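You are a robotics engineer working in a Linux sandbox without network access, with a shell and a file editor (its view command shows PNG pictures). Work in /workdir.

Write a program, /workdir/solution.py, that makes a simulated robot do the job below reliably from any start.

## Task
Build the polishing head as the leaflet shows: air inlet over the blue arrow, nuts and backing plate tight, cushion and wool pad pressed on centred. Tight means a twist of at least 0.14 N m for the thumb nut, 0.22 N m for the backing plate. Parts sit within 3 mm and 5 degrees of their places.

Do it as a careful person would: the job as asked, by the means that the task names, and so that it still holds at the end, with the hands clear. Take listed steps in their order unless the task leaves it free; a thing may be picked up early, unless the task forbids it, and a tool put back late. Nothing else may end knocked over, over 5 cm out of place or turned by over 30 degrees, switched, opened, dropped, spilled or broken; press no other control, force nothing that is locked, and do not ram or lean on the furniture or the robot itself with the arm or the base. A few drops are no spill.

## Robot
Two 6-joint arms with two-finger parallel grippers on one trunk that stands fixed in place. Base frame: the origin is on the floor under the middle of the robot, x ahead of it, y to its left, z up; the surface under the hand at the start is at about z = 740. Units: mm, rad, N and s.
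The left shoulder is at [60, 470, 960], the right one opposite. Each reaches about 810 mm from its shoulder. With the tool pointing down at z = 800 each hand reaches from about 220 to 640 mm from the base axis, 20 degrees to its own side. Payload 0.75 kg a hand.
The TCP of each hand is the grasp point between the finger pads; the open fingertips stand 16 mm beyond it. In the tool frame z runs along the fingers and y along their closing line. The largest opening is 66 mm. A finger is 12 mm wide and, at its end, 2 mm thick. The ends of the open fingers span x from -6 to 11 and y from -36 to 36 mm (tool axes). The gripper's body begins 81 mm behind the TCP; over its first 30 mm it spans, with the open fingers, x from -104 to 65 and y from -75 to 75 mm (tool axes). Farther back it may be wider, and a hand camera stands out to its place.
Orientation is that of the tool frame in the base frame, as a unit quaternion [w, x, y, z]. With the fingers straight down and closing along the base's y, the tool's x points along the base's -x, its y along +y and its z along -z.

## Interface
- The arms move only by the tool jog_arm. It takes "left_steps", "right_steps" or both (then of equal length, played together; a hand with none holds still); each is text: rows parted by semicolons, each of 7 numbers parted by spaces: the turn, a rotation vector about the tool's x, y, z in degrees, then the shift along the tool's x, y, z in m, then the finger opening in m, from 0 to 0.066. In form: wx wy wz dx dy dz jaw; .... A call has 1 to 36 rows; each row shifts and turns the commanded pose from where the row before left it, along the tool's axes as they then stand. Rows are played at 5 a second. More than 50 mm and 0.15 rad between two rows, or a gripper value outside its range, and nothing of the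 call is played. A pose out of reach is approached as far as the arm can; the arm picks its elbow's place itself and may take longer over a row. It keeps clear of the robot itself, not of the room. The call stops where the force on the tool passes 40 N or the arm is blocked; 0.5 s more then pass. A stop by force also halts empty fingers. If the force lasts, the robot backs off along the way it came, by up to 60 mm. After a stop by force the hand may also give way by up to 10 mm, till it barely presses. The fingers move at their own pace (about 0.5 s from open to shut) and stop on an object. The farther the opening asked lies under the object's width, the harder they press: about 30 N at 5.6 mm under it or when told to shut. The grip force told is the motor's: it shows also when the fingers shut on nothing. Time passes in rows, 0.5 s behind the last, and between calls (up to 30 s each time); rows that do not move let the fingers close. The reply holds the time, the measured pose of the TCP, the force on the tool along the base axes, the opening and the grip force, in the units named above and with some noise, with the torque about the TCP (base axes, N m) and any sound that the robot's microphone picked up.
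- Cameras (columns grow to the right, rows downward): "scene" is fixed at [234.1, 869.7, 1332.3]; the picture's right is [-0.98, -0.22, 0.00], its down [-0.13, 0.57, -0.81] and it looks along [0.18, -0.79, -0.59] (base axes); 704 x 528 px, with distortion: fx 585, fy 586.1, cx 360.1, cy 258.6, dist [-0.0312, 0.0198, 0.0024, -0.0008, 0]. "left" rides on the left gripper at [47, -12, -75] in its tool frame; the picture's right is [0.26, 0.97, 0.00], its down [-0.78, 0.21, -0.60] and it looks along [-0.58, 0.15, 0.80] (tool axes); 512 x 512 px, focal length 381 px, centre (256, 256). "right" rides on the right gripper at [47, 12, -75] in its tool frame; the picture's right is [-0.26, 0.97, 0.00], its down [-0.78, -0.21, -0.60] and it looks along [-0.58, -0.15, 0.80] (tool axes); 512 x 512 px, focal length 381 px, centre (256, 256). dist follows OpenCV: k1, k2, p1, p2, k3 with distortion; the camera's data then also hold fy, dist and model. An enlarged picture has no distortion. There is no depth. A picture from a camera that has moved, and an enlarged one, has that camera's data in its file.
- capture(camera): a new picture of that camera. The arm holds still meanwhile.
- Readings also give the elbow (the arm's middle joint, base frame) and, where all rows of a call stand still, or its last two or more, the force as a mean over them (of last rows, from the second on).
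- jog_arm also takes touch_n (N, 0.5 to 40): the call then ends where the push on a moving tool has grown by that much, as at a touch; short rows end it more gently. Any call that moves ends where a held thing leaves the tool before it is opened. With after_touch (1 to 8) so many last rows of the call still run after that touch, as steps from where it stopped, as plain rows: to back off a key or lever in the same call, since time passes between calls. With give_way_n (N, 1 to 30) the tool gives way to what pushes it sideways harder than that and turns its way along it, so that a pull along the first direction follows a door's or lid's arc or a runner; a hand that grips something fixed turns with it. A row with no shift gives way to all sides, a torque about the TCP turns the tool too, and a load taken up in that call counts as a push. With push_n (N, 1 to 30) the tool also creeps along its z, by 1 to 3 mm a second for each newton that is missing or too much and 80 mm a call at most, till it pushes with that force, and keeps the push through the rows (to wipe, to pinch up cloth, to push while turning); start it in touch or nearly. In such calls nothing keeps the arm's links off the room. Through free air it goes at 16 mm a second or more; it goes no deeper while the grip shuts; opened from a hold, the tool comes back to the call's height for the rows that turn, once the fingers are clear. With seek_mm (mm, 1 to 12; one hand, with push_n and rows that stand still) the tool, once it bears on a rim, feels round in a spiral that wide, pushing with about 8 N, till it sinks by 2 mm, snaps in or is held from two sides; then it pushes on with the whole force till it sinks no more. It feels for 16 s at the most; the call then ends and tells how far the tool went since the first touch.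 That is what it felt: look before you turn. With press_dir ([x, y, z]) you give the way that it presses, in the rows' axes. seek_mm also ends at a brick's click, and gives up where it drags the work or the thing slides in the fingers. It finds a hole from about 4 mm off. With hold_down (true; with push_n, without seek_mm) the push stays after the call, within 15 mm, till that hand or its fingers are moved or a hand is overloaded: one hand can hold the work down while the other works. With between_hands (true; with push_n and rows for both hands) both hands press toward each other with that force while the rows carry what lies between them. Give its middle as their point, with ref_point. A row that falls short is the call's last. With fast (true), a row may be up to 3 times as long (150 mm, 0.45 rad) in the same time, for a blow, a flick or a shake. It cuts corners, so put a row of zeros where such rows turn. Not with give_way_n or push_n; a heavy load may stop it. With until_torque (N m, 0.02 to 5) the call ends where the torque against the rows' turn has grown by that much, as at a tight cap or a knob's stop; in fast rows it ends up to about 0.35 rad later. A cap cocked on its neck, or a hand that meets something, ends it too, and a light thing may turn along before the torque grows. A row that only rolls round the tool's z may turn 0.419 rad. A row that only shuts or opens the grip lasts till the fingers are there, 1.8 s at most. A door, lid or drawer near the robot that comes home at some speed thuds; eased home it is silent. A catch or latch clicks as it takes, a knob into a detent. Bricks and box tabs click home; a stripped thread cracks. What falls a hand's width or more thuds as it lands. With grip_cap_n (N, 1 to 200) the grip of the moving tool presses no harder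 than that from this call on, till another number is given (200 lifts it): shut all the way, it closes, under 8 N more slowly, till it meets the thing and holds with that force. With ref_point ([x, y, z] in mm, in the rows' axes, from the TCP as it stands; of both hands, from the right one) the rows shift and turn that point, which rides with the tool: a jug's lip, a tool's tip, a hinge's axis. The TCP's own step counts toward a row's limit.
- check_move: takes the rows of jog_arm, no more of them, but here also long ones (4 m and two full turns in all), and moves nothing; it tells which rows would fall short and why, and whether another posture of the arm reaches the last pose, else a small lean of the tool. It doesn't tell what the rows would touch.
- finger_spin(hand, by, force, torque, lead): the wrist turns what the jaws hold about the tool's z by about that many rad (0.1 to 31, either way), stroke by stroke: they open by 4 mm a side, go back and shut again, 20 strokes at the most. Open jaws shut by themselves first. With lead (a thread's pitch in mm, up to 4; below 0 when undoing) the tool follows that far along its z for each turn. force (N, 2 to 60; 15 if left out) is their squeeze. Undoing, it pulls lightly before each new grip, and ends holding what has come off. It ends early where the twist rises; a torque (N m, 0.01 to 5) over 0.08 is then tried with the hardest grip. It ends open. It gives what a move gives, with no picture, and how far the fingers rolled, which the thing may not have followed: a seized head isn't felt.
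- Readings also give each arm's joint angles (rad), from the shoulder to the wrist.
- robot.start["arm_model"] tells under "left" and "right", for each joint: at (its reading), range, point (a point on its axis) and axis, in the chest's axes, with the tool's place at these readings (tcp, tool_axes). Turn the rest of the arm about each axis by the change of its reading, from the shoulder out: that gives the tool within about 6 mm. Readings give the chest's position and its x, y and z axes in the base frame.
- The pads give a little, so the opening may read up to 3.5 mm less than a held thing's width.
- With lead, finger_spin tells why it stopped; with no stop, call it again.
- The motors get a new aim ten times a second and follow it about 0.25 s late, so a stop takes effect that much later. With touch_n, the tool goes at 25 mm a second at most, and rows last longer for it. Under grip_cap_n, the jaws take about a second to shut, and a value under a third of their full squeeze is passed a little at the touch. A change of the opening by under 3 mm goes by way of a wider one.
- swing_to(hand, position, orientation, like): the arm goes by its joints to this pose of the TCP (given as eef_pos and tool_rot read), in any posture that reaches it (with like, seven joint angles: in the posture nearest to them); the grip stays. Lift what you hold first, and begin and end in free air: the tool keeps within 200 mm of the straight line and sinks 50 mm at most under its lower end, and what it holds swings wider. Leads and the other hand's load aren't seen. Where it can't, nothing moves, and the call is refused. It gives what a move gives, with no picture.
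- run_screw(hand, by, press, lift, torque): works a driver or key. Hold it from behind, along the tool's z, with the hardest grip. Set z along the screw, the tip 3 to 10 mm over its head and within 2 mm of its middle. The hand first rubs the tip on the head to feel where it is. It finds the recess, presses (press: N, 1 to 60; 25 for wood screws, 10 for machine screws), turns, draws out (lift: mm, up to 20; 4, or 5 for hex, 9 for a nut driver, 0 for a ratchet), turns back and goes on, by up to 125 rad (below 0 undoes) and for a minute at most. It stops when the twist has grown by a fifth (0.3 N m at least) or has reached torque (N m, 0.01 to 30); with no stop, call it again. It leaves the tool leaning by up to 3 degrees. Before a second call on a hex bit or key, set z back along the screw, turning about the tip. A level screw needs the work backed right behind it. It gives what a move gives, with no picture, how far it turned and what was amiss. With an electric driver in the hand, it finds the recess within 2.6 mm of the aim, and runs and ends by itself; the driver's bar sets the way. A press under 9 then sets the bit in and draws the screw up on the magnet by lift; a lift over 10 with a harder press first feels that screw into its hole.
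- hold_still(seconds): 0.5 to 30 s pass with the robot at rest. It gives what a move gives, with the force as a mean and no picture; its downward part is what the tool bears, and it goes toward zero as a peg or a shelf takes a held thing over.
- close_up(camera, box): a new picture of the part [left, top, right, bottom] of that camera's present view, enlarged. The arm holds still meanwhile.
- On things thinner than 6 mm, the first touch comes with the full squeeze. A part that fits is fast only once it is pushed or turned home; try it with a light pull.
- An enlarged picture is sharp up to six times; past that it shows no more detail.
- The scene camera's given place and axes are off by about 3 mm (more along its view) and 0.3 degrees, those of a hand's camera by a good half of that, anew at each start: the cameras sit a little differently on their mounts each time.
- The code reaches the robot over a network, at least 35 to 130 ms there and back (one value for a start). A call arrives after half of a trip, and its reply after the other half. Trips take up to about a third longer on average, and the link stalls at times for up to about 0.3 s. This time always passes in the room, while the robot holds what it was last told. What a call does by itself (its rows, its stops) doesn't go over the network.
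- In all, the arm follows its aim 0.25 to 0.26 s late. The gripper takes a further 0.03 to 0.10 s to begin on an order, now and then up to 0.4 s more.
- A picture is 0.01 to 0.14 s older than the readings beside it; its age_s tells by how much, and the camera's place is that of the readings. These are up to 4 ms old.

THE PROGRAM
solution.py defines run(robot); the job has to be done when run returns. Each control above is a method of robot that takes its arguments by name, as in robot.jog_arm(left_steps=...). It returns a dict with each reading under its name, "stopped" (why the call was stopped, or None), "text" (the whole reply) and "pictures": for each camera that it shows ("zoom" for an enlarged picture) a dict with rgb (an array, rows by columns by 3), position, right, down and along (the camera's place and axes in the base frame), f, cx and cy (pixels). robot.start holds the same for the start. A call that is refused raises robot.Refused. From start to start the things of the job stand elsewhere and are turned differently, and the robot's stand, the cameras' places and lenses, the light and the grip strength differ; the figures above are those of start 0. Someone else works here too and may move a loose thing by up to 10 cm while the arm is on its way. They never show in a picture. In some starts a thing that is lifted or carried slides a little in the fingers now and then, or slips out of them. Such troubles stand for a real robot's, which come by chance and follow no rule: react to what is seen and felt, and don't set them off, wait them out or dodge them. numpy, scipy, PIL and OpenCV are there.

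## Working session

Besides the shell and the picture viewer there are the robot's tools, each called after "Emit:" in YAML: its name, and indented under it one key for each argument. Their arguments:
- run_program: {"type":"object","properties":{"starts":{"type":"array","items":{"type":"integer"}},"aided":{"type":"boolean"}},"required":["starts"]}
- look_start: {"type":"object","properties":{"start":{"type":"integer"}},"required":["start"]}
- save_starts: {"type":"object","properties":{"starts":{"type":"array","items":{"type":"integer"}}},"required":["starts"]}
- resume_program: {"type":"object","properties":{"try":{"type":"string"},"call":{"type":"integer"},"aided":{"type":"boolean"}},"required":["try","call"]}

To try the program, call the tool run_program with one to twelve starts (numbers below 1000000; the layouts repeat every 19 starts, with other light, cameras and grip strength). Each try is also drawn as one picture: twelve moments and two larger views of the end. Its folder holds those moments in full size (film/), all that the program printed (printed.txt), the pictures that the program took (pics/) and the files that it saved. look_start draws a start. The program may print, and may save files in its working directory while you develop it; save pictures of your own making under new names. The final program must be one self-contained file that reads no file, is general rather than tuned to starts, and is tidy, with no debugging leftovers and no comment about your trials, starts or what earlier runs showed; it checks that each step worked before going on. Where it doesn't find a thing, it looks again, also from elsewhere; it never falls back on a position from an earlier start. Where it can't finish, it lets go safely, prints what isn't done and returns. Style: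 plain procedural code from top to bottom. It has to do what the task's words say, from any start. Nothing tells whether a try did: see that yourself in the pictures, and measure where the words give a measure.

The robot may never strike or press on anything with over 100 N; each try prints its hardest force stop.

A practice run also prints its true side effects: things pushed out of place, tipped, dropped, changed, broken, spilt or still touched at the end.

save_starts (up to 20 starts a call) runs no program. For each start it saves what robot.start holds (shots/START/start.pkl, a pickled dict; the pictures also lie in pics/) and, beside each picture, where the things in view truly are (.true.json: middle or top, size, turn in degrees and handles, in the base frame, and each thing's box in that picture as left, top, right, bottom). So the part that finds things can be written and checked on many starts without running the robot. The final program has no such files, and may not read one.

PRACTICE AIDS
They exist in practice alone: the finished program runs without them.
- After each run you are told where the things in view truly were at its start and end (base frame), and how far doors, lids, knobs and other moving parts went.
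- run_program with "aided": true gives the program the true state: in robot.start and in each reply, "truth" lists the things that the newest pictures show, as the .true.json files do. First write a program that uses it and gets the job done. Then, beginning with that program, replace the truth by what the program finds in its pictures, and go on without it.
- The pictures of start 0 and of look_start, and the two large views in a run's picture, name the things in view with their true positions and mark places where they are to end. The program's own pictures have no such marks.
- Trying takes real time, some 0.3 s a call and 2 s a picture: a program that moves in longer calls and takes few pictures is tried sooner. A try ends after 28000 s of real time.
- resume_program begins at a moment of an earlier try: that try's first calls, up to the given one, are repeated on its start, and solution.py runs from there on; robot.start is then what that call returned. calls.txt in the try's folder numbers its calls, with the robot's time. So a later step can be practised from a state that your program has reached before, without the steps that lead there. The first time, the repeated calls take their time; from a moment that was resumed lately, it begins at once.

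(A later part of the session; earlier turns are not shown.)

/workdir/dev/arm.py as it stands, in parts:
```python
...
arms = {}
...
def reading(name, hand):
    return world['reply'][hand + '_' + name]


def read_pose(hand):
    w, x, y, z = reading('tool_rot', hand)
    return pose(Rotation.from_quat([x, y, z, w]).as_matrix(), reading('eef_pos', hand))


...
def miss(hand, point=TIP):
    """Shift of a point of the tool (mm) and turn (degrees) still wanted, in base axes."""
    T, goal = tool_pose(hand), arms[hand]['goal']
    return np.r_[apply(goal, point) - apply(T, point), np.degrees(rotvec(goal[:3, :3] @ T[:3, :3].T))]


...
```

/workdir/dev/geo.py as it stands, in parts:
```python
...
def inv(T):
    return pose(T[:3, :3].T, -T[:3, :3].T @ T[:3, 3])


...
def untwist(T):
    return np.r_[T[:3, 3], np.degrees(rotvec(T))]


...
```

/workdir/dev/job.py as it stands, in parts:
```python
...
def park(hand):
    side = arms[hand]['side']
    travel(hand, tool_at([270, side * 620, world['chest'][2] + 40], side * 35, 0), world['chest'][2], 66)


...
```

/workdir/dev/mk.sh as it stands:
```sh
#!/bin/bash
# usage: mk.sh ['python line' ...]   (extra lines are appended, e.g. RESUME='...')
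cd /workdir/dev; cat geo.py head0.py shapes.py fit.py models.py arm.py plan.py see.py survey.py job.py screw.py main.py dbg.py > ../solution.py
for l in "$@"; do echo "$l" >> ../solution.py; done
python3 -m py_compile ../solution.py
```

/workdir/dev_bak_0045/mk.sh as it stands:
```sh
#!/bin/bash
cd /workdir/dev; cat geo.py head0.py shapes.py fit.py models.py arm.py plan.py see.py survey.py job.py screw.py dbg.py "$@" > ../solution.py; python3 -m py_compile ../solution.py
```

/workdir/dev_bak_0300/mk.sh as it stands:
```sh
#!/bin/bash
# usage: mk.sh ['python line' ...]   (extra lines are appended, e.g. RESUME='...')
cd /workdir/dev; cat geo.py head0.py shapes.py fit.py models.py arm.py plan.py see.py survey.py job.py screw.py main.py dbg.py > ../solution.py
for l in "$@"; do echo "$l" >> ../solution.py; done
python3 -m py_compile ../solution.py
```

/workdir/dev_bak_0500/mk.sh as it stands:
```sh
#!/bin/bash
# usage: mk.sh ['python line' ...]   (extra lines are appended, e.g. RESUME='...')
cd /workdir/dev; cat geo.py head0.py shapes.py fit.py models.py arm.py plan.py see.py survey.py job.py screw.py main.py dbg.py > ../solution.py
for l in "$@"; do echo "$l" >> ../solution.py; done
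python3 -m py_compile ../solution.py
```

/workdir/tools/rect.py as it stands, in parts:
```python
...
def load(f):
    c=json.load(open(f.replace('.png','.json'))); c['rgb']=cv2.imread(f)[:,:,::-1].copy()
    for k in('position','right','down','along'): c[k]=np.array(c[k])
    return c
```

```bash
cd /workdir/runs; awk '/STEP 4 /{f=1} /STEP 1 /{f=0} f' 042_start55/log.txt | grep -v " fit " | cut -c1-170
```

```text
1303 STEP 4 run the plate down calls 787 cpu 36
1303 POST plate left 0 224 424
1311 seated plate 0.61 [-0.2  -0.76  0.52 -1.77 -0.48 -0.  ] [([490.0, 170.0, 852.0], -171.0, 0)]
1312    reach [ 0.48  1.39 -0.99 -0.02 -0.25 -1.05] [0.5, -0.3, 1.9]
1313    reach [-0.33  0.67 -1.04 -0.03 -0.26 -0.31] [0.5, -0.4, 2.7]
1314    reach [ 0.6  -0.02 -0.22 -0.02 -0.26 -0.28] [0.2, -0.8, 1.8]
1314    reach [ 0.55  0.07  0.53 -0.11 -0.32 -0.26] [-0.6, -0.1, 1.2]
1315    reach [-0.1  -0.04  0.28 -0.21 -0.38 -0.25] [0.5, 0.2, 1.3]
1316    reach [-0.21 -0.4  -0.29 -0.17 -0.23 -0.23] [0.4, -0.3, 1.9]
1323   turn 0.56 224 w 50.5 T 0.06 [-2.38 -1.37 -0.8  -0.57  0.05 -0.5 ] [4.4, -1.5, 1.5] [([491.0, 169.0, 852.0], -10.0, 1)]
1338   turn 1.11 224 w 49.2 T 0.01 [-3.42 -1.37 -0.06 -0.53 -0.06 -0.86] [7.3, -3.1, 0.0] [([491.0, 168.0, 851.0], 151.0, 1)]
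1352   turn 1.67 224 w 50.3 T 0.06 [-1.87 -0.9   0.36 -0.58 -0.2  -1.  ] [4.6, -2.4, 0.1] [([491.0, 169.0, 850.0], -49.0, 1)]
1365   turn 2.22 224 w 50.2 T 0.03 [-1.52 -1.47  0.73 -0.51 -0.06 -0.99] [4.2, -1.7, 0.3] [([491.0, 170.0, 849.0], 112.0, 0)]
1379   turn 2.78 224 w 49.1 T 0.03 [-1.73 -0.66 -0.   -0.32 -0.22 -1.51] [5.0, -3.2, -0.7] [([491.0, 169.0, 849.0], -87.0, 0)]
1395   turn 3.3 236.0 w 50.5 T 0.01 [-1.36 -1.51 -0.76 -0.41 -0.03 -0.78] [6.0, -3.7, 0.1] [([491.0, 170.0, 848.0], 85.0, 1)]
1396 open [ 0.36  1.04 -1.13 -0.25 -0.08 -0.53] [1.6, -1.3, -1.1]
1398 STEP 3 tighten the plate calls 814 cpu 37
1398 POST plate left 0 224 424
1409 seated plate 0.67 [ 0.22 -0.26  0.98  0.25 -0.17 -0.  ] [([490.0, 170.0, 848.0], 85.0, 0)]
1410    reach [ 0.56  1.38 -0.24  0.3  -0.32 -1.12] [-0.4, -1.2, 1.6]
1411    reach [ 0.34  0.52 -1.33  0.05 -0.35 -0.95] [0.5, -0.7, 1.7]
1412    reach [-0.25 -0.51 -1.23 -0.23 -0.12 -0.84] [1.0, -0.5, 2.7]
1413    reach [ 0.21  0.46  0.6  -0.36 -0.34 -0.57] [-1.1, 1.0, 0.7]
1414    reach [-0.36  0.93 -1.1  -0.22 -0.13 -0.55] [0.5, 0.7, 2.0]
1415    reach [ 0.03  0.85 -0.19 -0.21 -0.13 -0.53] [0.1, -0.1, 2.2]
1416   turn 3.32 417 w 49.6 T 0.05 [ 0.24  0.64  0.01 -0.48 -0.12 -0.73] [-7.3, 6.7, 1.7] [([490.0, 170.0, 848.0], 79.0, 0)]
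1417   turn 3.34 410 w 49.6 T 0.03 [ 0.27  0.42  0.01 -0.41 -0.05 -0.19] [-4.4, 3.2, 2.2] [([491.0, 170.0, 848.0], 71.0, 0)]
1418   turn 3.36 403 w 49.6 T -0.02 [ 0.11  0.39 -0.08 -0.41 -0.03 -0.63] [-3.4, 2.5, 4.2] [([491.0, 170.0, 848.0], 64.0, 0)]
1419   turn 3.38 396 w 49.6 T 0.03 [ 0.03  0.29 -0.08 -0.42 -0.03 -0.63] [-3.4, 1.6, 0.5] [([491.0, 170.0, 848.0], 57.0, 0)]
1420   turn 3.4 389 w 49.6 T 0.05 [ 0.04  0.25 -0.06 -0.4  -0.14 -0.64] [-3.5, 2.2, 0.1] [([491.0, 170.0, 848.0], 50.0, 0)]
1421   turn 3.42 382 w 49.6 T 0.04 [ 0.29  0.1   0.14 -0.28 -0.24 -0.44] [-6.4, 3.4, 0.5] [([491.0, 170.0, 848.0], 43.0, 0)]
1422   turn 3.44 375 w 49.6 T 0.03 [ 0.42 -0.07  0.23 -0.3  -0.15 -0.67] [-8.4, 6.4, 2.0] [([491.0, 170.0, 848.0], 36.0, 0)]
1423   turn 3.46 368 w 49.6 T 0.03 [ 0.49 -0.29  0.14 -0.3  -0.41 -0.75] [-4.7, 4.7, 0.0] [([491.0, 170.0, 848.0], 29.0, 0)]
1424   turn 3.47 361 w 49.8 T 0.01 [ 0.4  -0.67  0.24 -0.2  -0.33 -0.85] [-3.0, 1.6, -4.2] [([491.0, 170.0, 848.0], 22.0, 0)]
1426   turn 3.49 354 w 49.8 T 0.03 [ 0.39 -0.8   0.22 -0.33 -0.38 -0.97] [-7.7, 5.1, -0.2] [([491.0, 170.0, 848.0], 16.0, 0)]
1427   turn 3.51 347 w 49.8 T 0.01 [ 0.53 -0.67  0.21 -0.48 -0.53 -0.63] [-5.6, 4.4, 2.9] [([491.0, 170.0, 848.0], 8.0, 0)]
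1428   turn 3.53 340 w 49.8 T 0.05 [ 0.39 -1.06  0.29 -0.51 -0.58 -0.82] [-6.5, 4.8, 0.1] [([491.0, 170.0, 848.0], 1.0, 0)]
1429   turn 3.55 333 w 49.8 T 0.04 [ 0.26 -1.24  0.26 -0.52 -0.53 -0.6 ] [-7.0, 5.5, 1.4] [([491.0, 170.0, 847.0], -6.0, 0)]
1430   turn 3.57 326 w 49.8 T 0.1 [-0.1  -1.26  0.34 -0.51 -0.49 -0.87] [-8.4, 5.1, 1.9] [([491.0, 169.0, 848.0], -13.0, 0)]
1431   turn 3.59 319 w 49.8 T 0.07 [-0.41 -1.39  0.3  -0.65 -0.51 -0.95] [-10.3, 6.5, 2.3] [([491.0, 169.0, 848.0], -20.0, 0)]
1432   turn 3.61 312 w 49.8 T 0.06 [-0.56 -1.27  0.37 -0.69 -0.59 -0.84] [-6.5, 3.4, 1.3] [([491.0, 169.0, 848.0], -27.0, 0)]
1433   turn 3.63 305 w 49.8 T 0.03 [-0.72 -1.48  0.32 -0.73 -0.41 -0.8 ] [-3.8, 3.0, 9.2] [([491.0, 169.0, 847.0], -34.0, 0)]
1434   turn 3.65 298 w 49.8 T 0.09 [-1.05 -1.57  0.27 -0.86 -0.43 -0.94] [-7.0, 3.8, 7.9] [([491.0, 169.0, 848.0], -41.0, 0)]
1435   turn 3.67 291 w 49.8 T 0.06 [-1.18 -1.84  0.21 -0.79 -0.16 -1.08] [-2.5, 0.9, 8.7] [([491.0, 169.0, 847.0], -48.0, 0)]
1436   turn 3.69 284 w 49.8 T 0.04 [-1.48 -1.89 -0.03 -0.76 -0.16 -0.98] [1.1, 0.6, -2.8] [([491.0, 169.0, 847.0], -55.0, 0)]
1437   turn 3.71 277 w 49.8 T 0.06 [-1.8  -1.87 -0.07 -0.73 -0.17 -0.78] [0.9, -0.5, -3.7] [([491.0, 169.0, 848.0], -62.0, 0)]
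1438   turn 3.73 270 w 49.8 T 0.08 [-2.19 -1.79 -0.11 -0.69 -0.2  -0.97] [4.5, -2.8, 2.3] [([492.0, 169.0, 848.0], -69.0, 0)]
1439   turn 3.75 263 w 49.8 T 0.06 [-2.38 -1.75  0.25 -0.65 -0.23 -1.07] [5.7, -2.7, 0.7] [([492.0, 169.0, 848.0], -76.0, 0)]
1440   turn 3.77 256 w 49.8 T 0.03 [-2.61 -1.64  0.19 -0.6  -0.12 -1.08] [6.0, -3.0, -3.1] [([492.0, 169.0, 848.0], -83.0, 0)]
1442   turn 3.79 249 w 49.8 T 0.02 [-2.44 -1.45  0.13 -0.54 -0.03 -0.96] [6.1, -3.1, 0.9] [([491.0, 169.0, 847.0], -90.0, 0)]
1442   turn 3.81 242 w 49.8 T 0.03 [-2.45 -1.68  0.37 -0.37  0.11 -0.69] [7.0, -4.5, -0.1] [([491.0, 169.0, 847.0], -97.0, 0)]
1444   turn 3.82 235 w 49.8 T 0.02 [-2.68 -1.52  0.31 -0.38  0.11 -0.91] [2.9, -0.2, -2.7] [([491.0, 169.0, 847.0], -104.0, 0)]
1445   turn 3.84 228 w 49.8 T 0.03 [-2.76 -1.32  0.16 -0.38  0.12 -1.29] [1.1, -0.2, -4.8] [([491.0, 169.0, 847.0], -111.0, 0)]
1456   turn 3.86 417 w 50.4 T 0.03 [ 0.47 -0.28 -0.23  0.03 -0.62 -1.04] [-2.6, 0.9, 0.0] [([490.0, 170.0, 847.0], -117.0, 0)]
1457   turn 3.88 410 w 50.4 T 0.05 [ 0.48 -0.29 -0.23 -0.02 -0.62 -1.12] [-6.4, 4.8, 0.1] [([490.0, 170.0, 847.0], -124.0, 0)]
1458   turn 3.9 403 w 50.4 T 0.03 [ 0.67 -0.67 -0.13 -0.07 -0.63 -0.89] [-2.5, 1.3, -0.5] [([490.0, 170.0, 847.0], -131.0, 0)]
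1459   turn 3.92 396 w 50.4 T 0.02 [ 0.78 -0.94 -0.23  0.   -0.61 -1.14] [-4.2, 2.7, 0.0] [([490.0, 171.0, 847.0], -138.0, 0)]
1460   turn 3.94 389 w 50.4 T 0.09 [ 0.76 -1.09 -0.22 -0.04 -0.64 -1.01] [-3.7, 1.6, 0.9] [([490.0, 171.0, 847.0], -145.0, 0)]
1461   turn 3.96 382 w 50.4 T 0.06 [ 0.72 -0.82 -0.41  0.05 -0.76 -1.28] [-2.9, 1.1, 0.3] [([490.0, 171.0, 847.0], -151.0, 0)]
1462   turn 3.98 375 w 50.4 T 0.06 [ 0.63 -0.93 -0.32 -0.02 -0.58 -0.91] [-6.2, 3.9, 0.1] [([490.0, 171.0, 847.0], -159.0, 0)]
1463   turn 4.0 368 w 50.4 T 0.09 [ 0.5  -1.56 -0.22 -0.15 -0.86 -1.22] [-7.3, 5.9, -0.4] [([490.0, 171.0, 847.0], -166.0, 0)]
1464   turn 4.02 361 w 50.4 T 0.13 [ 0.42 -1.73 -0.22 -0.09 -0.79 -1.54] [-8.4, 3.6, -0.1] [([490.0, 171.0, 847.0], -172.0, 0)]
1465   turn 4.04 354 w 50.4 T 0.22 [ 0.29 -1.98 -0.33 -0.11 -0.72 -2.35] [-8.3, 5.6, -1.0] [([490.0, 171.0, 847.0], -178.0, 0)]
1466   turn 4.06 347 w 50.4 T 0.34 [ 0.25 -2.12 -0.44 -0.03 -0.8  -3.05] [-9.7, 5.3, 1.4] [([490.0, 171.0, 847.0], 175.0, 0)]
1467   turn 4.08 340 w 50.4 T 0.54 [ 0.19 -2.24 -0.47 -0.13 -0.62 -4.29] [-9.5, 3.2, 0.0] [([490.0, 171.0, 847.0], 170.0, 0)]
1467 TIGHT plate idle 0.03 turns 4.08 [0.02 0.06 0.1  0.19 0.31 0.51] False
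1469 open [-0.68 -1.52 -1.13  0.17 -0.6  -0.71] [-4.1, 3.0, 0.6]
1470 STEP 2 press on the cushion calls 871 cpu 38
1470 LEG cushion {'hand': 'left', 'tilt': np.int64(32), 'azimuth': np.int64(320), 'turn': np.int64(330), 'spot': None, 'cost': np.float64(6.756004581129873)}
1477 pick cushion 0.9 [-1.65  0.29 -2.76 -0.05  0.    0.  ]
1481    reach [-2.88 -1.52 -2.32 -0.34  0.06 -1.16] [-3.8, 2.1, 0.9]
1482    reach [ 0.06 -0.06 -0.48 -0.39 -0.41 -1.12] [-7.1, 4.2, 1.7]
1482    reach [-0.06  1.98 -1.82 -0.09 -0.64 -1.13] [-3.4, 2.7, 1.7]
1483    reach [-1.5  -0.89 -1.55 -0.13 -0.52 -1.26] [2.4, -1.9, 0.5]
1484    reach [-0.82 -1.19 -0.03 -0.05 -0.81 -1.44] [-6.7, 5.2, 1.7]
1489 grasp [ 0.95  0.45  1.11 -0.21 -0.98 -1.12]
1490 width 50.5 33.1 [-2.76 -4.01  1.18 -0.16 -0.78 -1.48]
1493 held cushion 0.91 50.5 [-0.96  4.96 -0.67 -0.   -0.25 -0.13]
1500 held cushion 0.93 50.5 [ 0.05 -0.01  0.   -0.06 -0.04  0.03]
1504    low 11 [-1.3  -0.02 -2.75 -0.18  1.   -1.84] [-0.6, -0.6, 1.0]
1504    low 8 [ 0.31  0.37 -0.21 -0.06  0.29 -1.01] [-0.8, -0.1, 0.6]
1505    low 6.5 [ 0.55  0.8  -0.9   0.05  0.25 -0.92] [1.4, -0.8, 1.7]
1506    low 5.0 [ 0.52  0.4  -0.47  0.07  0.09 -0.88] [-0.3, -0.5, 2.5]
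1507    low 4.5 [-1.63 -0.03  0.07 -0.05 -0.13 -1.  ] [-4.2, 0.8, 0.1]
1507 rest cushion 4.43
1508 open [-2.89 -0.36 -0.72  0.2   0.15 -0.72] [-1.0, 0.6, 1.0]
1512 seated cushion 0.91 [ 0.51  0.35  1.28 -0.08 -0.19 -0.  ] [([490.0, 170.0, 869.0], 94.0, 0)]
1516    press 12 [-0.01  0.49  0.07 -0.18  0.52 -1.08] [-1.5, 0.0, 1.4]
1517    press 10 [ 0.6   1.02  0.96  0.08 -0.07 -0.9 ] [-0.5, -0.1, 0.8]
1518    press 8 [ 0.23 -0.1   1.18  0.01 -0.17 -0.88] [-0.7, -0.1, 0.9]
1519    press 6 [ 0.74  0.    0.17  0.01 -0.13 -0.72] [0.4, 0.1, 1.0]
1520    press 4 [ 0.5   0.12 -0.41  0.06 -0.3  -0.77] [1.4, 0.1, 1.8]
1521    press 3 [ 0.81 -0.18 -0.62  0.06 -0.3  -0.77] [-1.6, 1.0, 2.4]
1521    press 2 [ 0.93 -0.   -0.91 -0.02 -0.42 -0.81] [-2.9, 1.0, 3.6]
1522 SOUND heard: snap
1522    press 1 [-0.42  0.49 -1.4   0.66 -0.36 -1.05] [-0.8, -0.3, 4.4]
```

```bash
cd /workdir/dev; cat > x4.py <<'E'
RESUME='/workdir/runs/042_start55/ck_01.pkl'
_c2=call
def call(name,**a):
    r=_c2(name,**a)
    print(name,[l for l in r['text'].split('\n') if not l.startswith(('left','right','chest'))],untwist(inv(read_pose('left'))@arms['left']['commanded']))
    for row in a.get('left_steps','').split(';'): print('   ',np.array(row.split(),float)*[1,1,1,1e3,1e3,1e3,1e3] if row else '')
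    return r
def persist(action,*a):
    call('hold_still',seconds=.5); print(miss('left'),reading('joint angles','left'))
    park('left'); print(miss('left')); raise SystemExit
E
./mk.sh "$(cat x4.py)"
```

```text
(no output)
```

Emit:
resume_program:
  try: "042_start55"
  call: 917
  aided: true

```text
start 55: the program ran to its end; ended at 1532 s after 2 calls; force stops 0; side effects: none; picture: runs/046_start55/film.png
truly, at the start (base frame, mm): air motor middle [348.0, 99.0, 788.0], turned 120.0 degrees; clamp flange middle [474.0, 386.0, 749.0], turned 79.0 degrees; splash guard middle [612.0, 419.0, 748.0], turned 64.0 degrees; thumb nut middle [587.0, 321.0, 747.0], turned 63.0 degrees; thumb nut middle [553.0, 56.0, 747.0], turned -66.0 degrees; thumb nut middle [541.0, -62.0, 747.0], turned -139.0 degrees; backing plate middle [492.0, 42.0, 755.0], turned 178.0 degrees; foam cushion middle [618.0, 75.0, 746.0], turned 122.0 degrees; small wool pad middle [491.0, -238.0, 749.0], turned -50.0 degrees; mounting flange middle [490.0, 170.0, 786.0], turned -90.0 degrees; leaflet middle [796.0, 177.0, 873.0], turned -90.0 degrees
truly, at the end (base frame, mm): air motor middle [481.0, 170.0, 799.0], turned -90.0 degrees; clamp flange middle [485.0, 179.0, 818.0], turned 30.0 degrees; splash guard middle [490.0, 170.0, 837.0], turned 77.0 degrees; thumb nut middle [530.0, 170.0, 822.0], turned 53.0 degrees; thumb nut middle [470.0, 205.0, 822.0], turned -80.0 degrees; thumb nut middle [470.0, 136.0, 822.0], turned 160.0 degrees; backing plate middle [490.0, 170.0, 847.0], turned 169.0 degrees; foam cushion middle [490.0, 170.0, 868.0], turned 94.0 degrees; small wool pad middle [491.0, -238.0, 749.0], turned -50.0 degrees; test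 amplifier middle [555.0, -885.0, 790.0], turned -90.0 degrees
hold_still ['t: 1525.2'] [-7.05  0.12 -8.83  1.43 -0.87  4.5 ]
    
[-3.93 -1.49 -2.48  0.43 -0.11 -3.38] [0.454, 0.382, 0.0, 1.618, 0.525, 0.78, -0.941]
jog_arm ['t: 1532.1'] [-38.91  -7.06  -5.56  -1.13  -0.52   4.  ]
    [ 0. -0.  0.  0.  0.  0. 66.]
    [ -0.77  -0.29  -1.19 -11.3   -1.3  -17.2   66.  ]
    [  0.07  -0.01   0.1  -10.2   -1.2  -16.4   66.  ]
    [  0.07  -0.     0.1  -10.1   -1.3  -16.3   66.  ]
    [ -1.83   2.65  -3.98  32.1   -4.2  -15.    66.  ]
    [ -2.07   2.08  -3.89  27.7   -0.   -17.5   66.  ]
    [ -1.87   2.26  -4.19  28.7    1.8  -16.5   66.  ]
    [ -1.99   2.08  -4.54  28.3    5.1  -15.4   66.  ]
    [ -1.96   2.03  -4.93  28.2    7.9  -14.3   66.  ]
    [ -1.93   2.01  -5.38  27.7   10.9  -13.    66.  ]
    [-0.93  0.99 -2.95 13.4   7.   -5.9  66.  ]
    [-0.93  0.99 -2.95 13.1   7.8  -5.5  66.  ]
    [-0.89  0.97 -3.24 12.7   8.6  -5.2  66.  ]
    [-0.89  0.97 -3.24 12.2   9.4  -4.9  66.  ]
    [-0.84  0.95 -3.56 11.8  10.2  -4.6  66.  ]
    [-0.84  0.95 -3.56 11.1  10.9  -4.2  66.  ]
    [-0.76  0.93 -3.9  10.4  11.9  -3.9  66.  ]
    [-0.76  0.93 -3.9   9.7  12.5  -3.6  66.  ]
    [-0.66  0.92 -4.23  8.7  13.3  -3.3  66.  ]
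    [-0.65  0.91 -4.23  7.8  14.   -3.1  66.  ]
    [-0.65  0.22 -4.48  3.3  15.2  -6.2  66.  ]
    [-0.58  0.83 -4.51  5.3  15.4  -3.   66.  ]
    [-0.34  1.51 -4.78  3.7  16.3   0.5  66.  ]
    [-0.38  0.91 -4.74  2.8  16.4  -2.1  66.  ]
    [-0.2   0.93 -4.85  1.6  16.8  -1.8  66.  ]
    [-0.19  0.91 -4.85  0.3  16.9  -1.9  66.  ]
    [-0.02  0.88 -4.82 -1.   17.   -1.9  66.  ]
    [-0.01  0.88 -4.82 -2.4  16.9  -2.   66.  ]
    [-0.  0.  0.  0.  0. -0. 66.]
[31.73 18.61  3.7   1.44  0.31 -4.45]
```

```bash
cd /workdir/runs; for s in 48 49 50 52 53 54 56 57; do echo "== $s"; awk '/TIGHT plate/{f=1; print p} {p=$0} /width/{if(f) exit} f' 042_start$s/log.txt | grep -v " fit " | grep -v -E "STEP|LEG" | cut -c1-110 | sed -n '1p;3,5p;9,11p'; done
```

```text
== 48
1582   turn 4.31 252 w 50.2 T 0.43 [-0.88 -1.01 -0.3   0.2  -0.02 -3.53] [4.4, -3.7, 0.5] [([491.0, 120.0, 847
1583 open [ 0.41  0.54 -0.61  0.19 -0.1  -0.25] [4.2, -4.0, -1.3]
1600 pick cushion 0.83 [ 0.2   1.02 -0.06  0.03 -0.09 -0.  ]
1606    reach [ 0.79 -0.23 -0.27 -0.07 -0.45 -0.02] [-4.9, -2.7, 1.9]
1609    reach [ 2.33  0.3   1.25  0.06 -0.52  0.69] [-2.2, -1.9, 9.5]
1612 grasp [ 0.9  -0.04  0.17  0.14 -0.39  0.11]
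== 49
1670   turn 4.06 341 w 49.6 T 0.36 [-0.73 -0.39 -0.69  1.2  -0.18 -2.32] [6.9, -7.6, -3.3] [([490.0, 71.0, 847
1671 open [ 0.53 -0.29 -0.32  0.33 -0.22 -0.13] [4.5, -3.3, -2.2]
1687 pick cushion 0.83 [-0.8   0.97 -0.36  0.02 -0.02  0.  ]
1690    reach [ 0.99  0.07  0.92  0.35 -0.23  0.11] [-2.9, -2.9, 1.3]
1693    reach [-0.67  1.75  1.54  0.47 -0.1  -0.15] [-4.4, -3.4, 1.5]
1695 grasp [-0.63 -0.14  0.84  0.21 -0.33 -0.13]
== 50
1682   turn 4.0 362 w 49.2 T 0.76 [-0.48 -1.89  0.42  1.44 -0.39 -4.71] [6.4, -9.8, -0.5] [([490.0, 72.0, 848.
1684 open [ 0.38 -2.19 -0.36 -0.3  -0.65 -0.05] [6.2, -4.8, -1.0]
1692 pick cushion 0.89 [-1.59 -0.02 -2.14 -0.01 -0.01  0.  ]
1695    reach [-1.4   1.42 -2.44 -0.25  0.    0.23] [-0.6, -0.7, 0.8]
1698    reach [ 0.35  0.07  0.71 -0.36 -0.71  0.32] [-8.1, 4.6, 1.9]
1698 grasp [ 0.35  0.07  0.71 -0.36 -0.71  0.32]
== 52
1736   turn 4.21 285 w 49.1 T 0.43 [-0.42 -0.27  0.42  0.32 -1.4  -2.5 ] [-7.0, 4.6, 1.8] [([490.0, 70.0, 847.
1737 open [ 0.43  0.74  0.36  0.11 -0.75  0.13] [-3.3, 2.8, 0.8]
1754 pick cushion 0.84 [ 2.3   1.61  0.32 -0.02 -0.08 -0.  ]
1757    reach [-0.62 -1.29 -0.32 -0.04 -0.25  0.14] [-2.1, -1.0, 1.8]
1760    reach [-1.22 -0.84 -0.76 -0.01 -0.13  0.08] [-5.4, -1.6, 0.8]
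1764 grasp [ 0.3   0.57  1.8   0.06 -0.    0.3 ]
== 53
1484   turn 4.12 322 w 49.3 T 0.52 [-1.29 -0.31  0.28  0.26  0.   -3.86] [1.8, -1.5, 0.7] [([490.0, 120.0, 847
1486 open [-1.88 -1.31  0.23 -0.12  0.19 -0.6 ] [-3.1, 1.8, 0.4]
1494 pick cushion 0.88 [-1.8  -0.15 -2.08 -0.03 -0.04  0.  ]
1497    reach [-0.02  0.49  0.86  0.17 -0.08  0.3 ] [-6.5, 4.3, 1.0]
1500    reach [ 0.46 -0.14  0.45 -0.24 -0.47  0.12] [-4.8, 2.3, 1.8]
1500 grasp [ 0.46 -0.14  0.45 -0.24 -0.47  0.12]
== 54
1901   turn 4.08 422 w 49.5 T 0.42 [ 2.2  -0.63  0.53  0.1   0.65 -2.81] [7.4, 4.5, -2.0] [([489.0, -80.0, 847
1902 open [ 2.14 -0.53 -0.58 -0.26  0.04 -0.48] [0.7, 0.8, -4.2]
1910 pick cushion 0.86 [ 2.04  2.02  0.62 -0.01 -0.16 -0.  ]
1914    reach [-0.58  0.35 -1.64 -0.35  0.32  0.36] [1.4, 0.6, 2.4]
1917    reach [-0.35 -0.83  0.12 -0.15 -0.07 -0.12] [-3.6, -1.4, 1.3]
1917 grasp [-0.35 -0.83  0.12 -0.15 -0.07 -0.12]
== 56
1549   turn 4.12 326 w 50.0 T 0.48 [-1.1  -1.37  0.38 -0.68 -0.39 -3.07] [-0.6, 0.1, 1.3] [([490.0, 171.0, 847
1550 open [-0.05 -1.41  0.27 -0.85 -0.58 -3.07] [-2.8, 2.9, 0.0]
1558 pick cushion 0.83 [-0.14 -0.61  0.29  0.03 -0.01 -0.  ]
1564    reach [-1.08  0.68 -3.39 -0.5  -0.46 -0.15] [0.6, -1.3, 1.4]
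1567    reach [-1.27  2.05 -1.13 -0.4  -0.24  0.06] [1.0, -0.8, 1.5]
1570 grasp [-0.38 -0.13  0.54 -0.76 -0.21 -0.05]
== 57
1523   turn 4.08 326 w 50.5 T 0.5 [-0.52 -3.04 -0.69 -0.57 -0.8  -3.58] [-8.1, 4.7, 0.2] [([491.0, 172.0, 848.
1524 open [-0.55 -1.97 -1.33 -0.25 -0.75 -0.27] [-3.6, 2.6, -1.0]
1540 pick cushion 0.86 [-1.13  0.67 -2.16 -0.04 -0.14  0.  ]
1545    reach [-0.25  0.08 -0.38  0.08 -0.11  0.11] [2.7, 1.3, -0.2]
1548    reach [-2.   -1.45 -2.5  -0.3   0.17 -0.03] [-1.2, -0.2, 1.9]
1552 grasp [ 0.94 -0.6   1.4   0.04 -0.35  0.12]
```

```bash
cd /workdir/runs; cat > /tmp/ck.py <<'E'
import pickle,sys,numpy as np
sys.path.insert(0,'/workdir'); np.set_printoptions(precision=1,suppress=True,linewidth=200)
for d in sys.argv[1:]:
    print(d)
    for n in range(21,0,-1):
        try: a,w,l,k,c=pickle.load(open('%s/ck_%02d.pkl'%(d,n),'rb'))
        except FileNotFoundError: continue
        print(n,w['working'],np.degrees(a[w['working']]['trim']))
E
python3 /tmp/ck.py 042_start55 | tail -12; grep -E "STEP|POST|LEG|STOP|TROU|TIGHT|open|reach" 042_start55/log.txt | awk '/reach/{if(!r)print; r=1; next} {r=0; print}' | cut -c1-100 | sed -n 5,75p
```

```text
12 left [0. 0. 0. 0. 0. 0.]
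11 left [0. 0. 0. 0. 0. 0.]
10 left [0. 0. 0. 0. 0. 0.]
9 left [0. 0. 0. 0. 0. 0.]
8 left [0. 0. 0. 0. 0. 0.]
7 left [0. 0. 0. 0. 0. 0.]
6 left [0. 0. 0. 0. 0. 0.]
5 left [0. 0. 0. 0. 0. 0.]
4 left [0. 0. 0. 0. 0. 0.]
3 left [0. 0. 0. 0. 0. 0.]
2 left [0. 0. 0. 0. 0. 0.]
1 left [-0.3  0.4 -0.5  0.3  1.  -1.7]
188 STEP 20 put on the motor calls 129 cpu 14
188 LEG motor {'hand': 'left', 'tilt': np.int64(0), 'azimuth': np.int64(240), 'turn': np.int64(150),
204    reach [ 0.32  0.04  0.04 -0.25  0.03 -0.02] [0.4, 0.3, 1.1]
252 open [-1.53  1.1  -1.38  0.3   0.13 -0.29] [1.2, -0.2, -1.0]
257 STEP 19 put on the clamp calls 180 cpu 16
257 LEG clamp {'hand': 'left', 'tilt': np.int64(0), 'azimuth': np.int64(0), 'turn': np.int64(310), '
266    reach [ 1.07  0.87 -0.09  0.36 -0.25 -0.45] [-0.1, -0.2, 1.9]
304 open [-0.41  1.75 -1.56  0.2   0.04  0.52] [0.7, -1.9, -0.8]
308 STEP 18 put on the nut calls 228 cpu 17
308 LEG nut {'hand': 'left', 'tilt': np.int64(4), 'azimuth': np.int64(340), 'turn': np.int64(350), '
317    reach [ 1.57  0.4   1.47  0.4  -0.68 -0.02] [-2.1, 0.8, 2.0]
350 open [ 0.62  1.83 -0.42 -0.1  -0.24 -0.05] [2.0, -1.6, -0.9]
355 STEP 17 put on the nut calls 271 cpu 19
355 LEG nut {'hand': 'left', 'tilt': np.int64(24), 'azimuth': np.int64(0), 'turn': np.int64(0), 'spo
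365    reach [-0.41  0.41 -1.99 -0.13 -0.1  -0.15] [-6.9, 6.2, 1.7]
397 open [-1.12  0.67 -0.76  0.19 -0.04  0.01] [-0.1, 0.9, -2.2]
401 STEP 16 put on the nut calls 313 cpu 21
401 LEG nut {'hand': 'right', 'tilt': np.int64(20), 'azimuth': np.int64(40), 'turn': np.int64(20), '
420    reach [-0.56  0.48 -0.66  0.2  -0.03 -0.09] [-5.4, -3.8, 1.0]
449 open [ 1.19  1.41 -0.36  0.63 -0.19 -0.12] [-0.2, -1.0, -1.4]
451 LEG nut {'hand': 'left', 'tilt': np.int64(0), 'azimuth': np.int64(310), 'turn': np.int64(20), 's
472    reach [ 0.72 -0.87  0.84 -0.48 -0.24 -0.11] [-1.3, 1.7, 2.0]
503 open [-0.76  0.04 -0.51 -0.03 -0.2   0.03] [2.4, -1.3, -1.8]
507 STEP 15 run a nut down calls 393 cpu 24
507 POST nut left 0 228 428
516    reach [ 0.1   1.31 -0.18  0.02 -0.23  0.12] [-0.5, 0.8, 0.4]
655 open [ 1.72  1.56 -1.11 -0.08 -0.13 -0.09] [3.8, -2.6, -1.0]
657 STEP 14 run a nut down calls 429 cpu 26
657 POST nut left 0 228 428
668    reach [ 1.9   0.79  0.86 -0.05 -0.23 -0.  ] [-2.5, 1.5, 1.7]
803 open [ 0.32  1.66  0.4   0.11 -0.12 -0.11] [5.1, -3.2, -0.8]
805 STEP 13 run a nut down calls 462 cpu 27
805 POST nut left 0 220 420
816    reach [-0.14 -1.19  0.5  -0.24 -0.14 -0.69] [-0.9, 1.0, 1.1]
951 open [ 0.43  0.71  2.18 -0.01 -0.02 -0.09] [6.9, -5.0, -1.8]
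953 STEP 12 tighten a nut calls 495 cpu 29
953 POST nut left 0 220 420
963    reach [-0.32  0.63 -0.1   0.02 -0.13 -0.26] [-1.2, 0.6, 2.0]
1017 TIGHT nut idle 0.03 turns 6.4 [0.08 0.16 0.08 0.14 0.21 0.33] True
1018 open [-0.56  1.45 -1.    0.27  0.31 -1.81] [3.0, -2.9, 0.7]
1020 STEP 11 tighten a nut calls 548 cpu 29
1020 POST nut left 0 228 428
1031    reach [ 1.27  0.22  0.45  0.28  0.11 -0.47] [-1.0, 0.4, 1.5]
1070 TIGHT nut idle 0.03 turns 6.09 [ 0.08 -0.07  0.13  0.25  0.23  0.3 ] False
1072 open [-1.42 -1.51 -0.21 -0.06 -0.16 -1.87] [-2.4, 0.4, 0.3]
1074 STEP 10 tighten a nut calls 587 cpu 30
1074 POST nut left 0 228 428
1082    reach [ 1.16  0.22  0.28  0.57 -0.01 -0.07] [-3.4, 2.5, 0.4]
1123 TIGHT nut idle 0.03 turns 6.12 [0.07 0.21 0.19 0.23 0.3  0.35] False
1124 open [ 0.54  0.09 -0.16 -0.06 -0.21 -2.33] [2.4, -1.1, 1.0]
1126 STEP 9 tighten a nut calls 628 cpu 31
1126 POST nut left 0 220 420
1134    reach [-1.72  1.91 -1.88 -0.12 -0.34 -0.79] [0.8, -0.4, 0.7]
1142 TIGHT nut idle 0.03 turns 6.48 [0.   0.21 0.27 0.15] True
1144 open [ 0.14  0.13  1.39 -0.74 -0.69 -1.45] [3.4, -3.9, 0.5]
1145 STEP 8 tighten a nut calls 644 cpu 31
1145 POST nut left 0 228 428
1153    reach [ 0.07  0.45 -1.13  0.04  0.09 -1.28] [1.5, -0.3, 2.0]
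1163 TIGHT nut idle 0.03 turns 6.23 [0.   0.03 0.13 0.19 0.18 0.34] False
1165 open [-0.5  -0.77 -0.06 -0.01 -0.26 -3.51] [-1.0, 1.5, -0.1]
1167 STEP 7 tighten a nut calls 662 cpu 32
1167 POST nut left 0 228 428
1175    reach [ 0.52  1.36  0.07  0.42 -0.38 -1.15] [-4.1, 1.9, 1.5]
1186 TIGHT nut idle 0.03 turns 6.29 [-0.01  0.2   0.25  0.14 -0.03  0.28] False
1188 open [-1.17 -0.55  1.18 -0.3  -0.12 -1.99] [2.6, -1.9, 1.1]
1189 STEP 6 put on the guard calls 681 cpu 32
1189 LEG guard {'hand': 'left', 'tilt': np.int64(4), 'azimuth': np.int64(350), 'turn': np.int64(10),
1202    reach [ 8.35 -0.09  9.4   0.14  0.33 -0.25] [0.7, 0.8, 1.9]
1245 open [-2.6   2.   -1.81  0.26  0.   -2.23] [2.6, -2.7, -1.8]
1249 STEP 5 put on the plate calls 737 cpu 34
1249 LEG plate {'hand': 'left', 'tilt': np.int64(16), 'azimuth': np.int64(320), 'turn': np.int64(10)
```

```bash
cd /workdir/runs; awk '/STEP 12 /{f=1} /STEP 6 /{f=0} f' 042_start55/log.txt | grep -E "turn |reach|open|STEP" | awk '/turn /{n++; if(n%3 && $0 !~ /T 0.[123]/) next} {print}' | sed -E 's/\[\(\[.*\], ([-0-9.]+), ([0-9]+)\)\]/\1/' | cut -c1-120 | sed -n 1,100p
```

```text
953 STEP 12 tighten a nut calls 495 cpu 29
963    reach [-0.32  0.63 -0.1   0.02 -0.13 -0.26] [-1.2, 0.6, 2.0]
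964    reach [ 0.33  0.65 -0.86  0.02 -0.13 -0.24] [-0.5, -0.2, 2.2]
965    reach [-0.15 -0.27 -0.72 -0.19  0.01  0.03] [0.7, -0.6, 1.9]
966    reach [ 0.21  0.05 -1.26 -0.18  0.    0.05] [0.9, 0.1, 0.8]
967    reach [ 0.03 -0.09 -0.13 -0.13  0.16  0.08] [0.8, -0.6, 1.7]
968    reach [ 0.24 -0.01  0.14 -0.27 -0.06  0.08] [0.6, 0.5, 1.4]
971   turn 5.48 390 w 18.1 T 0.0 [ 0.36  0.05  0.49 -0.1  -0.05  0.02] [-8.2, 6.9, 1.3] 100.0
974   turn 5.57 360 w 18.1 T 0.05 [-0.01 -0.29  0.72 -0.17 -0.06  0.23] [-3.8, 3.0, 1.9] 70.0
978   turn 5.65 330 w 18.1 T 0.06 [-0.06 -0.26  0.79 -0.2  -0.19 -0.18] [-8.0, 7.3, -0.3] 41.0
981   turn 5.73 300 w 18.1 T 0.02 [-0.34 -0.68  0.98 -0.28 -0.19 -0.13] [-0.9, 0.9, 5.9] 11.0
984   turn 5.82 270 w 18.1 T 0.06 [-0.52 -0.71  0.91 -0.03  0.01  0.08] [3.5, -1.8, 0.6] -19.0
987   turn 5.9 240 w 18.1 T 0.02 [-0.8  -0.42  0.8  -0.11 -0.06  0.01] [3.9, -2.0, -0.3] -49.0
1001   turn 5.98 410 w 18.6 T 0.07 [ 0.51  0.46 -1.81  0.12  0.05 -0.16] [-6.2, 5.6, 0.7] -78.0
1004   turn 6.07 380 w 18.6 T 0.04 [ 0.77  0.1  -1.75  0.06 -0.05  0.16] [-5.4, 4.3, -0.1] -109.0
1007   turn 6.15 350 w 18.6 T 0.01 [ 0.57 -0.48 -1.62 -0.   -0.26 -0.15] [-6.3, 5.1, 2.1] -138.0
1010   turn 6.23 320 w 18.6 T 0.05 [ 0.27 -0.72 -1.57 -0.06 -0.36 -0.65] [-6.7, 6.0, 2.5] -168.0
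1011   turn 6.26 310 w 18.6 T 0.11 [ 0.16 -0.83 -1.5  -0.1  -0.38 -0.81] [-7.2, 4.3, 4.8] -178.0
1012   turn 6.29 300 w 18.6 T 0.19 [-0.24 -0.57 -1.23  0.08 -0.26 -1.26] [1.0, -0.2, 10.0] 175.0
1014   turn 6.32 290 w 18.8 T 0.11 [-0.56  0.36 -1.31  0.13  0.18 -0.44] [6.1, -2.8, 1.2] 173.0
1015   turn 6.34 280 w 17.9 T 0.16 [-0.34  0.81 -1.56  0.22  0.2  -0.83] [5.4, -4.3, 1.2] 172.0
1016   turn 6.37 270 w 17.9 T 0.24 [-0.48  0.76 -1.3   0.24  0.1  -1.79] [5.4, -4.2, 1.1] 166.0
1017   turn 6.4 260 w 18.5 T 0.36 [-0.4   1.32 -1.47  0.26  0.15 -2.14] [5.2, -2.9, 1.9] 158.0
1018 open [-0.56  1.45 -1.    0.27  0.31 -1.81] [3.0, -2.9, 0.7]
1020 STEP 11 tighten a nut calls 548 cpu 29
1031    reach [ 1.27  0.22  0.45  0.28  0.11 -0.47] [-1.0, 0.4, 1.5]
1032    reach [ 1.16  0.02  1.17 -0.01 -0.08  0.21] [-3.8, 2.6, -0.4]
1032    reach [ 0.58 -0.09 -0.22 -0.01 -0.09  0.21] [-3.1, 1.9, 0.8]
1033    reach [-1.17  0.06 -0.05 -0.14  0.36 -0.34] [-2.5, 1.3, 0.5]
1034    reach [-1.5   1.72 -0.74  0.11  0.39  0.09] [0.5, 0.7, 1.9]
1035    reach [-0.62 -0.76 -1.43  0.04  0.06  0.26] [1.6, -1.0, 1.5]
1038   turn 5.48 398 w 18.9 T 0.08 [-1.29 -1.09 -1.07  0.03 -0.07 -0.46] [-2.7, 1.7, 0.2] 125.0
1042   turn 5.57 368 w 18.9 T 0.08 [-1.42 -0.56 -1.13  0.2  -0.09 -0.51] [-3.5, 2.3, 0.9] 95.0
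1043   turn 5.59 358 w 18.9 T 0.1 [-1.73 -0.7  -0.74  0.05  0.04 -0.63] [0.3, 0.9, 3.2] 86.0
1045   turn 5.65 338 w 18.9 T 0.12 [-1.42 -0.23 -0.87 -0.01 -0.04 -0.73] [-1.6, 1.6, 2.5] 66.0
1046   turn 5.68 328 w 18.9 T 0.15 [-1.34 -0.05 -0.79 -0.01 -0.04 -1.01] [-2.1, 1.4, 1.6] 56.0
1047   turn 5.71 318 w 18.9 T 0.14 [-1.68  0.11 -0.81  0.12  0.01 -1.07] [-5.6, 2.9, 2.3] 46.0
1048   turn 5.73 308 w 18.9 T 0.13 [-1.5   0.38 -0.76 -0.03 -0.08 -1.08] [1.2, 0.1, 7.7] 36.0
1049   turn 5.76 298 w 18.9 T 0.19 [-1.51  0.22 -1.1   0.03 -0.03 -1.49] [-0.2, 1.1, 9.7] 27.0
1050   turn 5.79 288 w 18.9 T 0.21 [-1.    0.31 -0.87 -0.06 -0.03 -1.3 ] [3.9, -1.0, 1.6] 17.0
1051   turn 5.82 278 w 18.9 T 0.12 [-1.06  0.36 -0.74 -0.07  0.06 -1.13] [5.8, -2.7, 0.0] 7.0
1052   turn 5.84 268 w 18.9 T 0.19 [-0.89  0.48 -1.    0.11  0.13 -1.29] [5.2, -1.9, 0.8] -2.0
1053   turn 5.87 258 w 18.9 T 0.11 [-0.58  0.52 -0.87  0.22  0.24 -0.82] [1.8, -1.7, -1.9] -8.0
1054   turn 5.9 248 w 18.1 T 0.03 [-0.07  1.42 -1.1  -0.05  0.32 -0.03] [1.2, -0.4, -1.0] -9.0
1056   turn 5.93 238 w 18.2 T 0.16 [ 0.3   1.75 -0.92  0.13  0.16 -1.09] [6.1, -3.4, 0.2] -12.0
1057   turn 5.96 228 w 18.1 T 0.11 [ 0.69  1.57 -1.12  0.04  0.21 -1.29] [3.9, -4.2, 0.2] -20.0
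1066   turn 5.98 418 w 18.4 T -0.04 [-1.07 -1.94  0.24 -0.15 -0.16 -0.36] [-6.3, 2.8, 0.7] -20.0
1067   turn 6.01 408 w 18.4 T 0.16 [-1.26 -1.45  0.17 -0.02 -0.33 -1.08] [-3.6, 0.5, 3.6] -22.0
1068   turn 6.04 398 w 18.4 T 0.29 [-1.32 -1.66 -0.13 -0.13 -0.24 -1.84] [-6.3, 2.1, -0.2] -29.0
1069   turn 6.07 388 w 18.4 T 0.26 [-1.41 -1.51  0.09  0.03 -0.22 -2.13] [-2.6, 0.9, -0.7] -38.0
1070   turn 6.09 378 w 18.4 T 0.33 [-1.43 -1.49 -0.21 -0.05 -0.16 -2.21] [-6.3, 3.5, 0.8] -47.0
1072 open [-1.42 -1.51 -0.21 -0.06 -0.16 -1.87] [-2.4, 0.4, 0.3]
1074 STEP 10 tighten a nut calls 587 cpu 30
1082    reach [ 1.16  0.22  0.28  0.57 -0.01 -0.07] [-3.4, 2.5, 0.4]
1082    reach [ 0.55  0.69 -1.72  0.23  0.31 -0.06] [-1.7, 1.1, 1.0]
1083    reach [-0.41  0.94 -1.7   0.26  0.47 -0.11] [1.4, -0.4, 1.5]
1084    reach [ 0.94 -1.    2.02 -0.3   0.08 -0.18] [-6.1, 4.5, -0.2]
1085    reach [-0.95  0.41 -0.27 -0.05  0.53  0.15] [-2.3, 0.3, 1.9]
1086    reach [ 0.13 -0.14  0.97 -0.2   0.14  0.26] [-4.3, 3.1, -0.3]
1088   turn 5.46 408 w 18.2 T 0.04 [-0.06 -0.44  1.52 -0.29  0.11 -0.12] [-4.8, 3.0, -3.0] -97.0
1092   turn 5.54 378 w 18.2 T 0.01 [-0.44 -0.25  1.69 -0.17 -0.06 -0.31] [-6.8, 4.9, -1.4] -127.0
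1095   turn 5.62 348 w 18.2 T 0.04 [-0.26 -0.33  1.77 -0.29 -0.05 -0.52] [-6.5, 4.1, -3.5] -156.0
1098   turn 5.71 318 w 18.2 T 0.06 [-0.65 -0.27  1.89 -0.37 -0.14 -0.59] [0.5, 0.6, 1.3] 174.0
1101   turn 5.79 288 w 18.2 T 0.08 [-0.52 -0.24  1.76 -0.04  0.07 -0.75] [6.1, -3.5, -1.7] 145.0
1104   turn 5.87 258 w 18.2 T 0.18 [-0.39 -0.13  1.45 -0.    0.08 -1.03] [3.1, -1.4, -2.4] 115.0
1106   turn 5.9 248 w 18.2 T 0.16 [-0.54 -0.39  1.45  0.06  0.25 -0.97] [4.8, -3.0, -5.7] 105.0
1107   turn 5.93 238 w 18.2 T 0.17 [-0.44 -0.29  1.39 -0.03  0.04 -1.02] [10.0, -6.2, -2.1] 96.0
1108   turn 5.96 228 w 18.2 T 0.19 [-0.54 -0.15  1.4  -0.03  0.14 -1.21] [11.0, -5.6, -1.7] 86.0
1118   turn 5.98 418 w 18.5 T 0.1 [ 0.38  0.69  0.15 -0.03 -0.01 -0.73] [-7.4, 4.5, 0.0] 86.0
1119   turn 6.01 408 w 18.0 T 0.24 [ 0.58  0.63 -0.11 -0.14 -0.19 -1.26] [-7.6, 4.3, -0.4] 86.0
1120   turn 6.04 398 w 18.0 T 0.23 [ 0.73  0.43 -0.11 -0.13 -0.07 -1.76] [-3.2, 1.7, -0.5] 78.0
1121   turn 6.07 388 w 18.0 T 0.27 [ 0.77  0.29 -0.09 -0.26 -0.25 -1.99] [-2.7, 0.6, 0.5] 69.0
1122   turn 6.09 378 w 18.4 T 0.33 [ 0.74 -0.14 -0.18 -0.12 -0.15 -1.95] [-3.0, 1.1, -0.1] 60.0
1123   turn 6.12 368 w 18.4 T 0.39 [ 0.53  0.08 -0.27 -0.17 -0.22 -2.57] [-6.1, 3.3, -0.7] 52.0
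1124 open [ 0.54  0.09 -0.16 -0.06 -0.21 -2.33] [2.4, -1.1, 1.0]
1126 STEP 9 tighten a nut calls 628 cpu 31
1134    reach [-1.72  1.91 -1.88 -0.12 -0.34 -0.79] [0.8, -0.4, 0.7]
1135    reach [ 0.1  -0.64  0.12 -0.31 -0.46 -0.66] [-0.4, 0.0, 2.3]
1136    reach [-0.2  -0.05 -0.54 -0.46 -0.42 -0.65] [0.7, 0.6, 1.8]
1137    reach [-0.17 -0.02  0.38 -0.46 -0.42 -0.63] [-0.5, 0.1, 2.0]
1138    reach [-0.15  0.4   0.31 -0.45 -0.42 -0.55] [0.8, -1.2, 2.0]
1138    reach [-0.33  0.43  0.44 -0.45 -0.42 -0.6 ] [0.6, 0.1, 0.9]
1140   turn 6.43 410 w 18.0 T 0.24 [ 0.22  0.46  0.75 -0.38 -0.44 -1.61] [-5.0, 3.8, 1.1] 160.0
1141   turn 6.46 400 w 18.4 T 0.29 [ 0.44  0.42  0.87 -0.64 -0.6  -2.55] [-8.7, 6.8, 1.8] 160.0
1142   turn 6.48 390 w 18.9 T 0.17 [ 0.13  0.25  0.89 -0.74 -0.69 -1.71] [-6.9, 5.5, 0.0] 160.0
1144 open [ 0.14  0.13  1.39 -0.74 -0.69 -1.45] [3.4, -3.9, 0.5]
1145 STEP 8 tighten a nut calls 644 cpu 31
1153    reach [ 0.07  0.45 -1.13  0.04  0.09 -1.28] [1.5, -0.3, 2.0]
1154    reach [ 0.1  -0.19 -0.65 -0.08  0.27 -0.85] [-0.2, -1.0, 1.1]
1155    reach [ 0.45 -0.57 -0.63 -0.15 -0.05 -0.77] [-0.5, 1.1, 1.5]
1156    reach [-0.25  0.67 -0.72  0.11 -0.02 -0.76] [0.6, -0.4, 1.8]
1157    reach [-0.42 -0.6  -1.13 -0.04  0.01 -0.74] [-0.2, 0.2, 2.1]
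1158    reach [-0.35 -0.71 -0.64 -0.04  0.01 -0.72] [0.8, -0.3, 2.4]
1160   turn 6.15 408 w 18.2 T 0.16 [-0.46 -0.42 -0.    0.01 -0.07 -2.26] [-5.1, 2.8, -0.1] -56.0
1161   turn 6.18 398 w 18.2 T 0.23 [-0.29 -0.43 -0.07  0.13 -0.28 -2.46] [-7.6, 5.0, 1.3] -65.0
1162   turn 6.21 388 w 18.2 T 0.22 [-0.4  -0.54  0.04  0.04 -0.21 -2.74] [-6.0, 3.9, -0.6] -74.0
1163   turn 6.23 378 w 18.2 T 0.37 [-0.5  -0.74 -0.05  0.1  -0.25 -3.51] [-4.2, 1.4, -0.6] -81.0
1165 open [-0.5  -0.77 -0.06 -0.01 -0.26 -3.51] [-1.0, 1.5, -0.1]
1167 STEP 7 tighten a nut calls 662 cpu 32
1175    reach [ 0.52  1.36  0.07  0.42 -0.38 -1.15] [-4.1, 1.9, 1.5]
```

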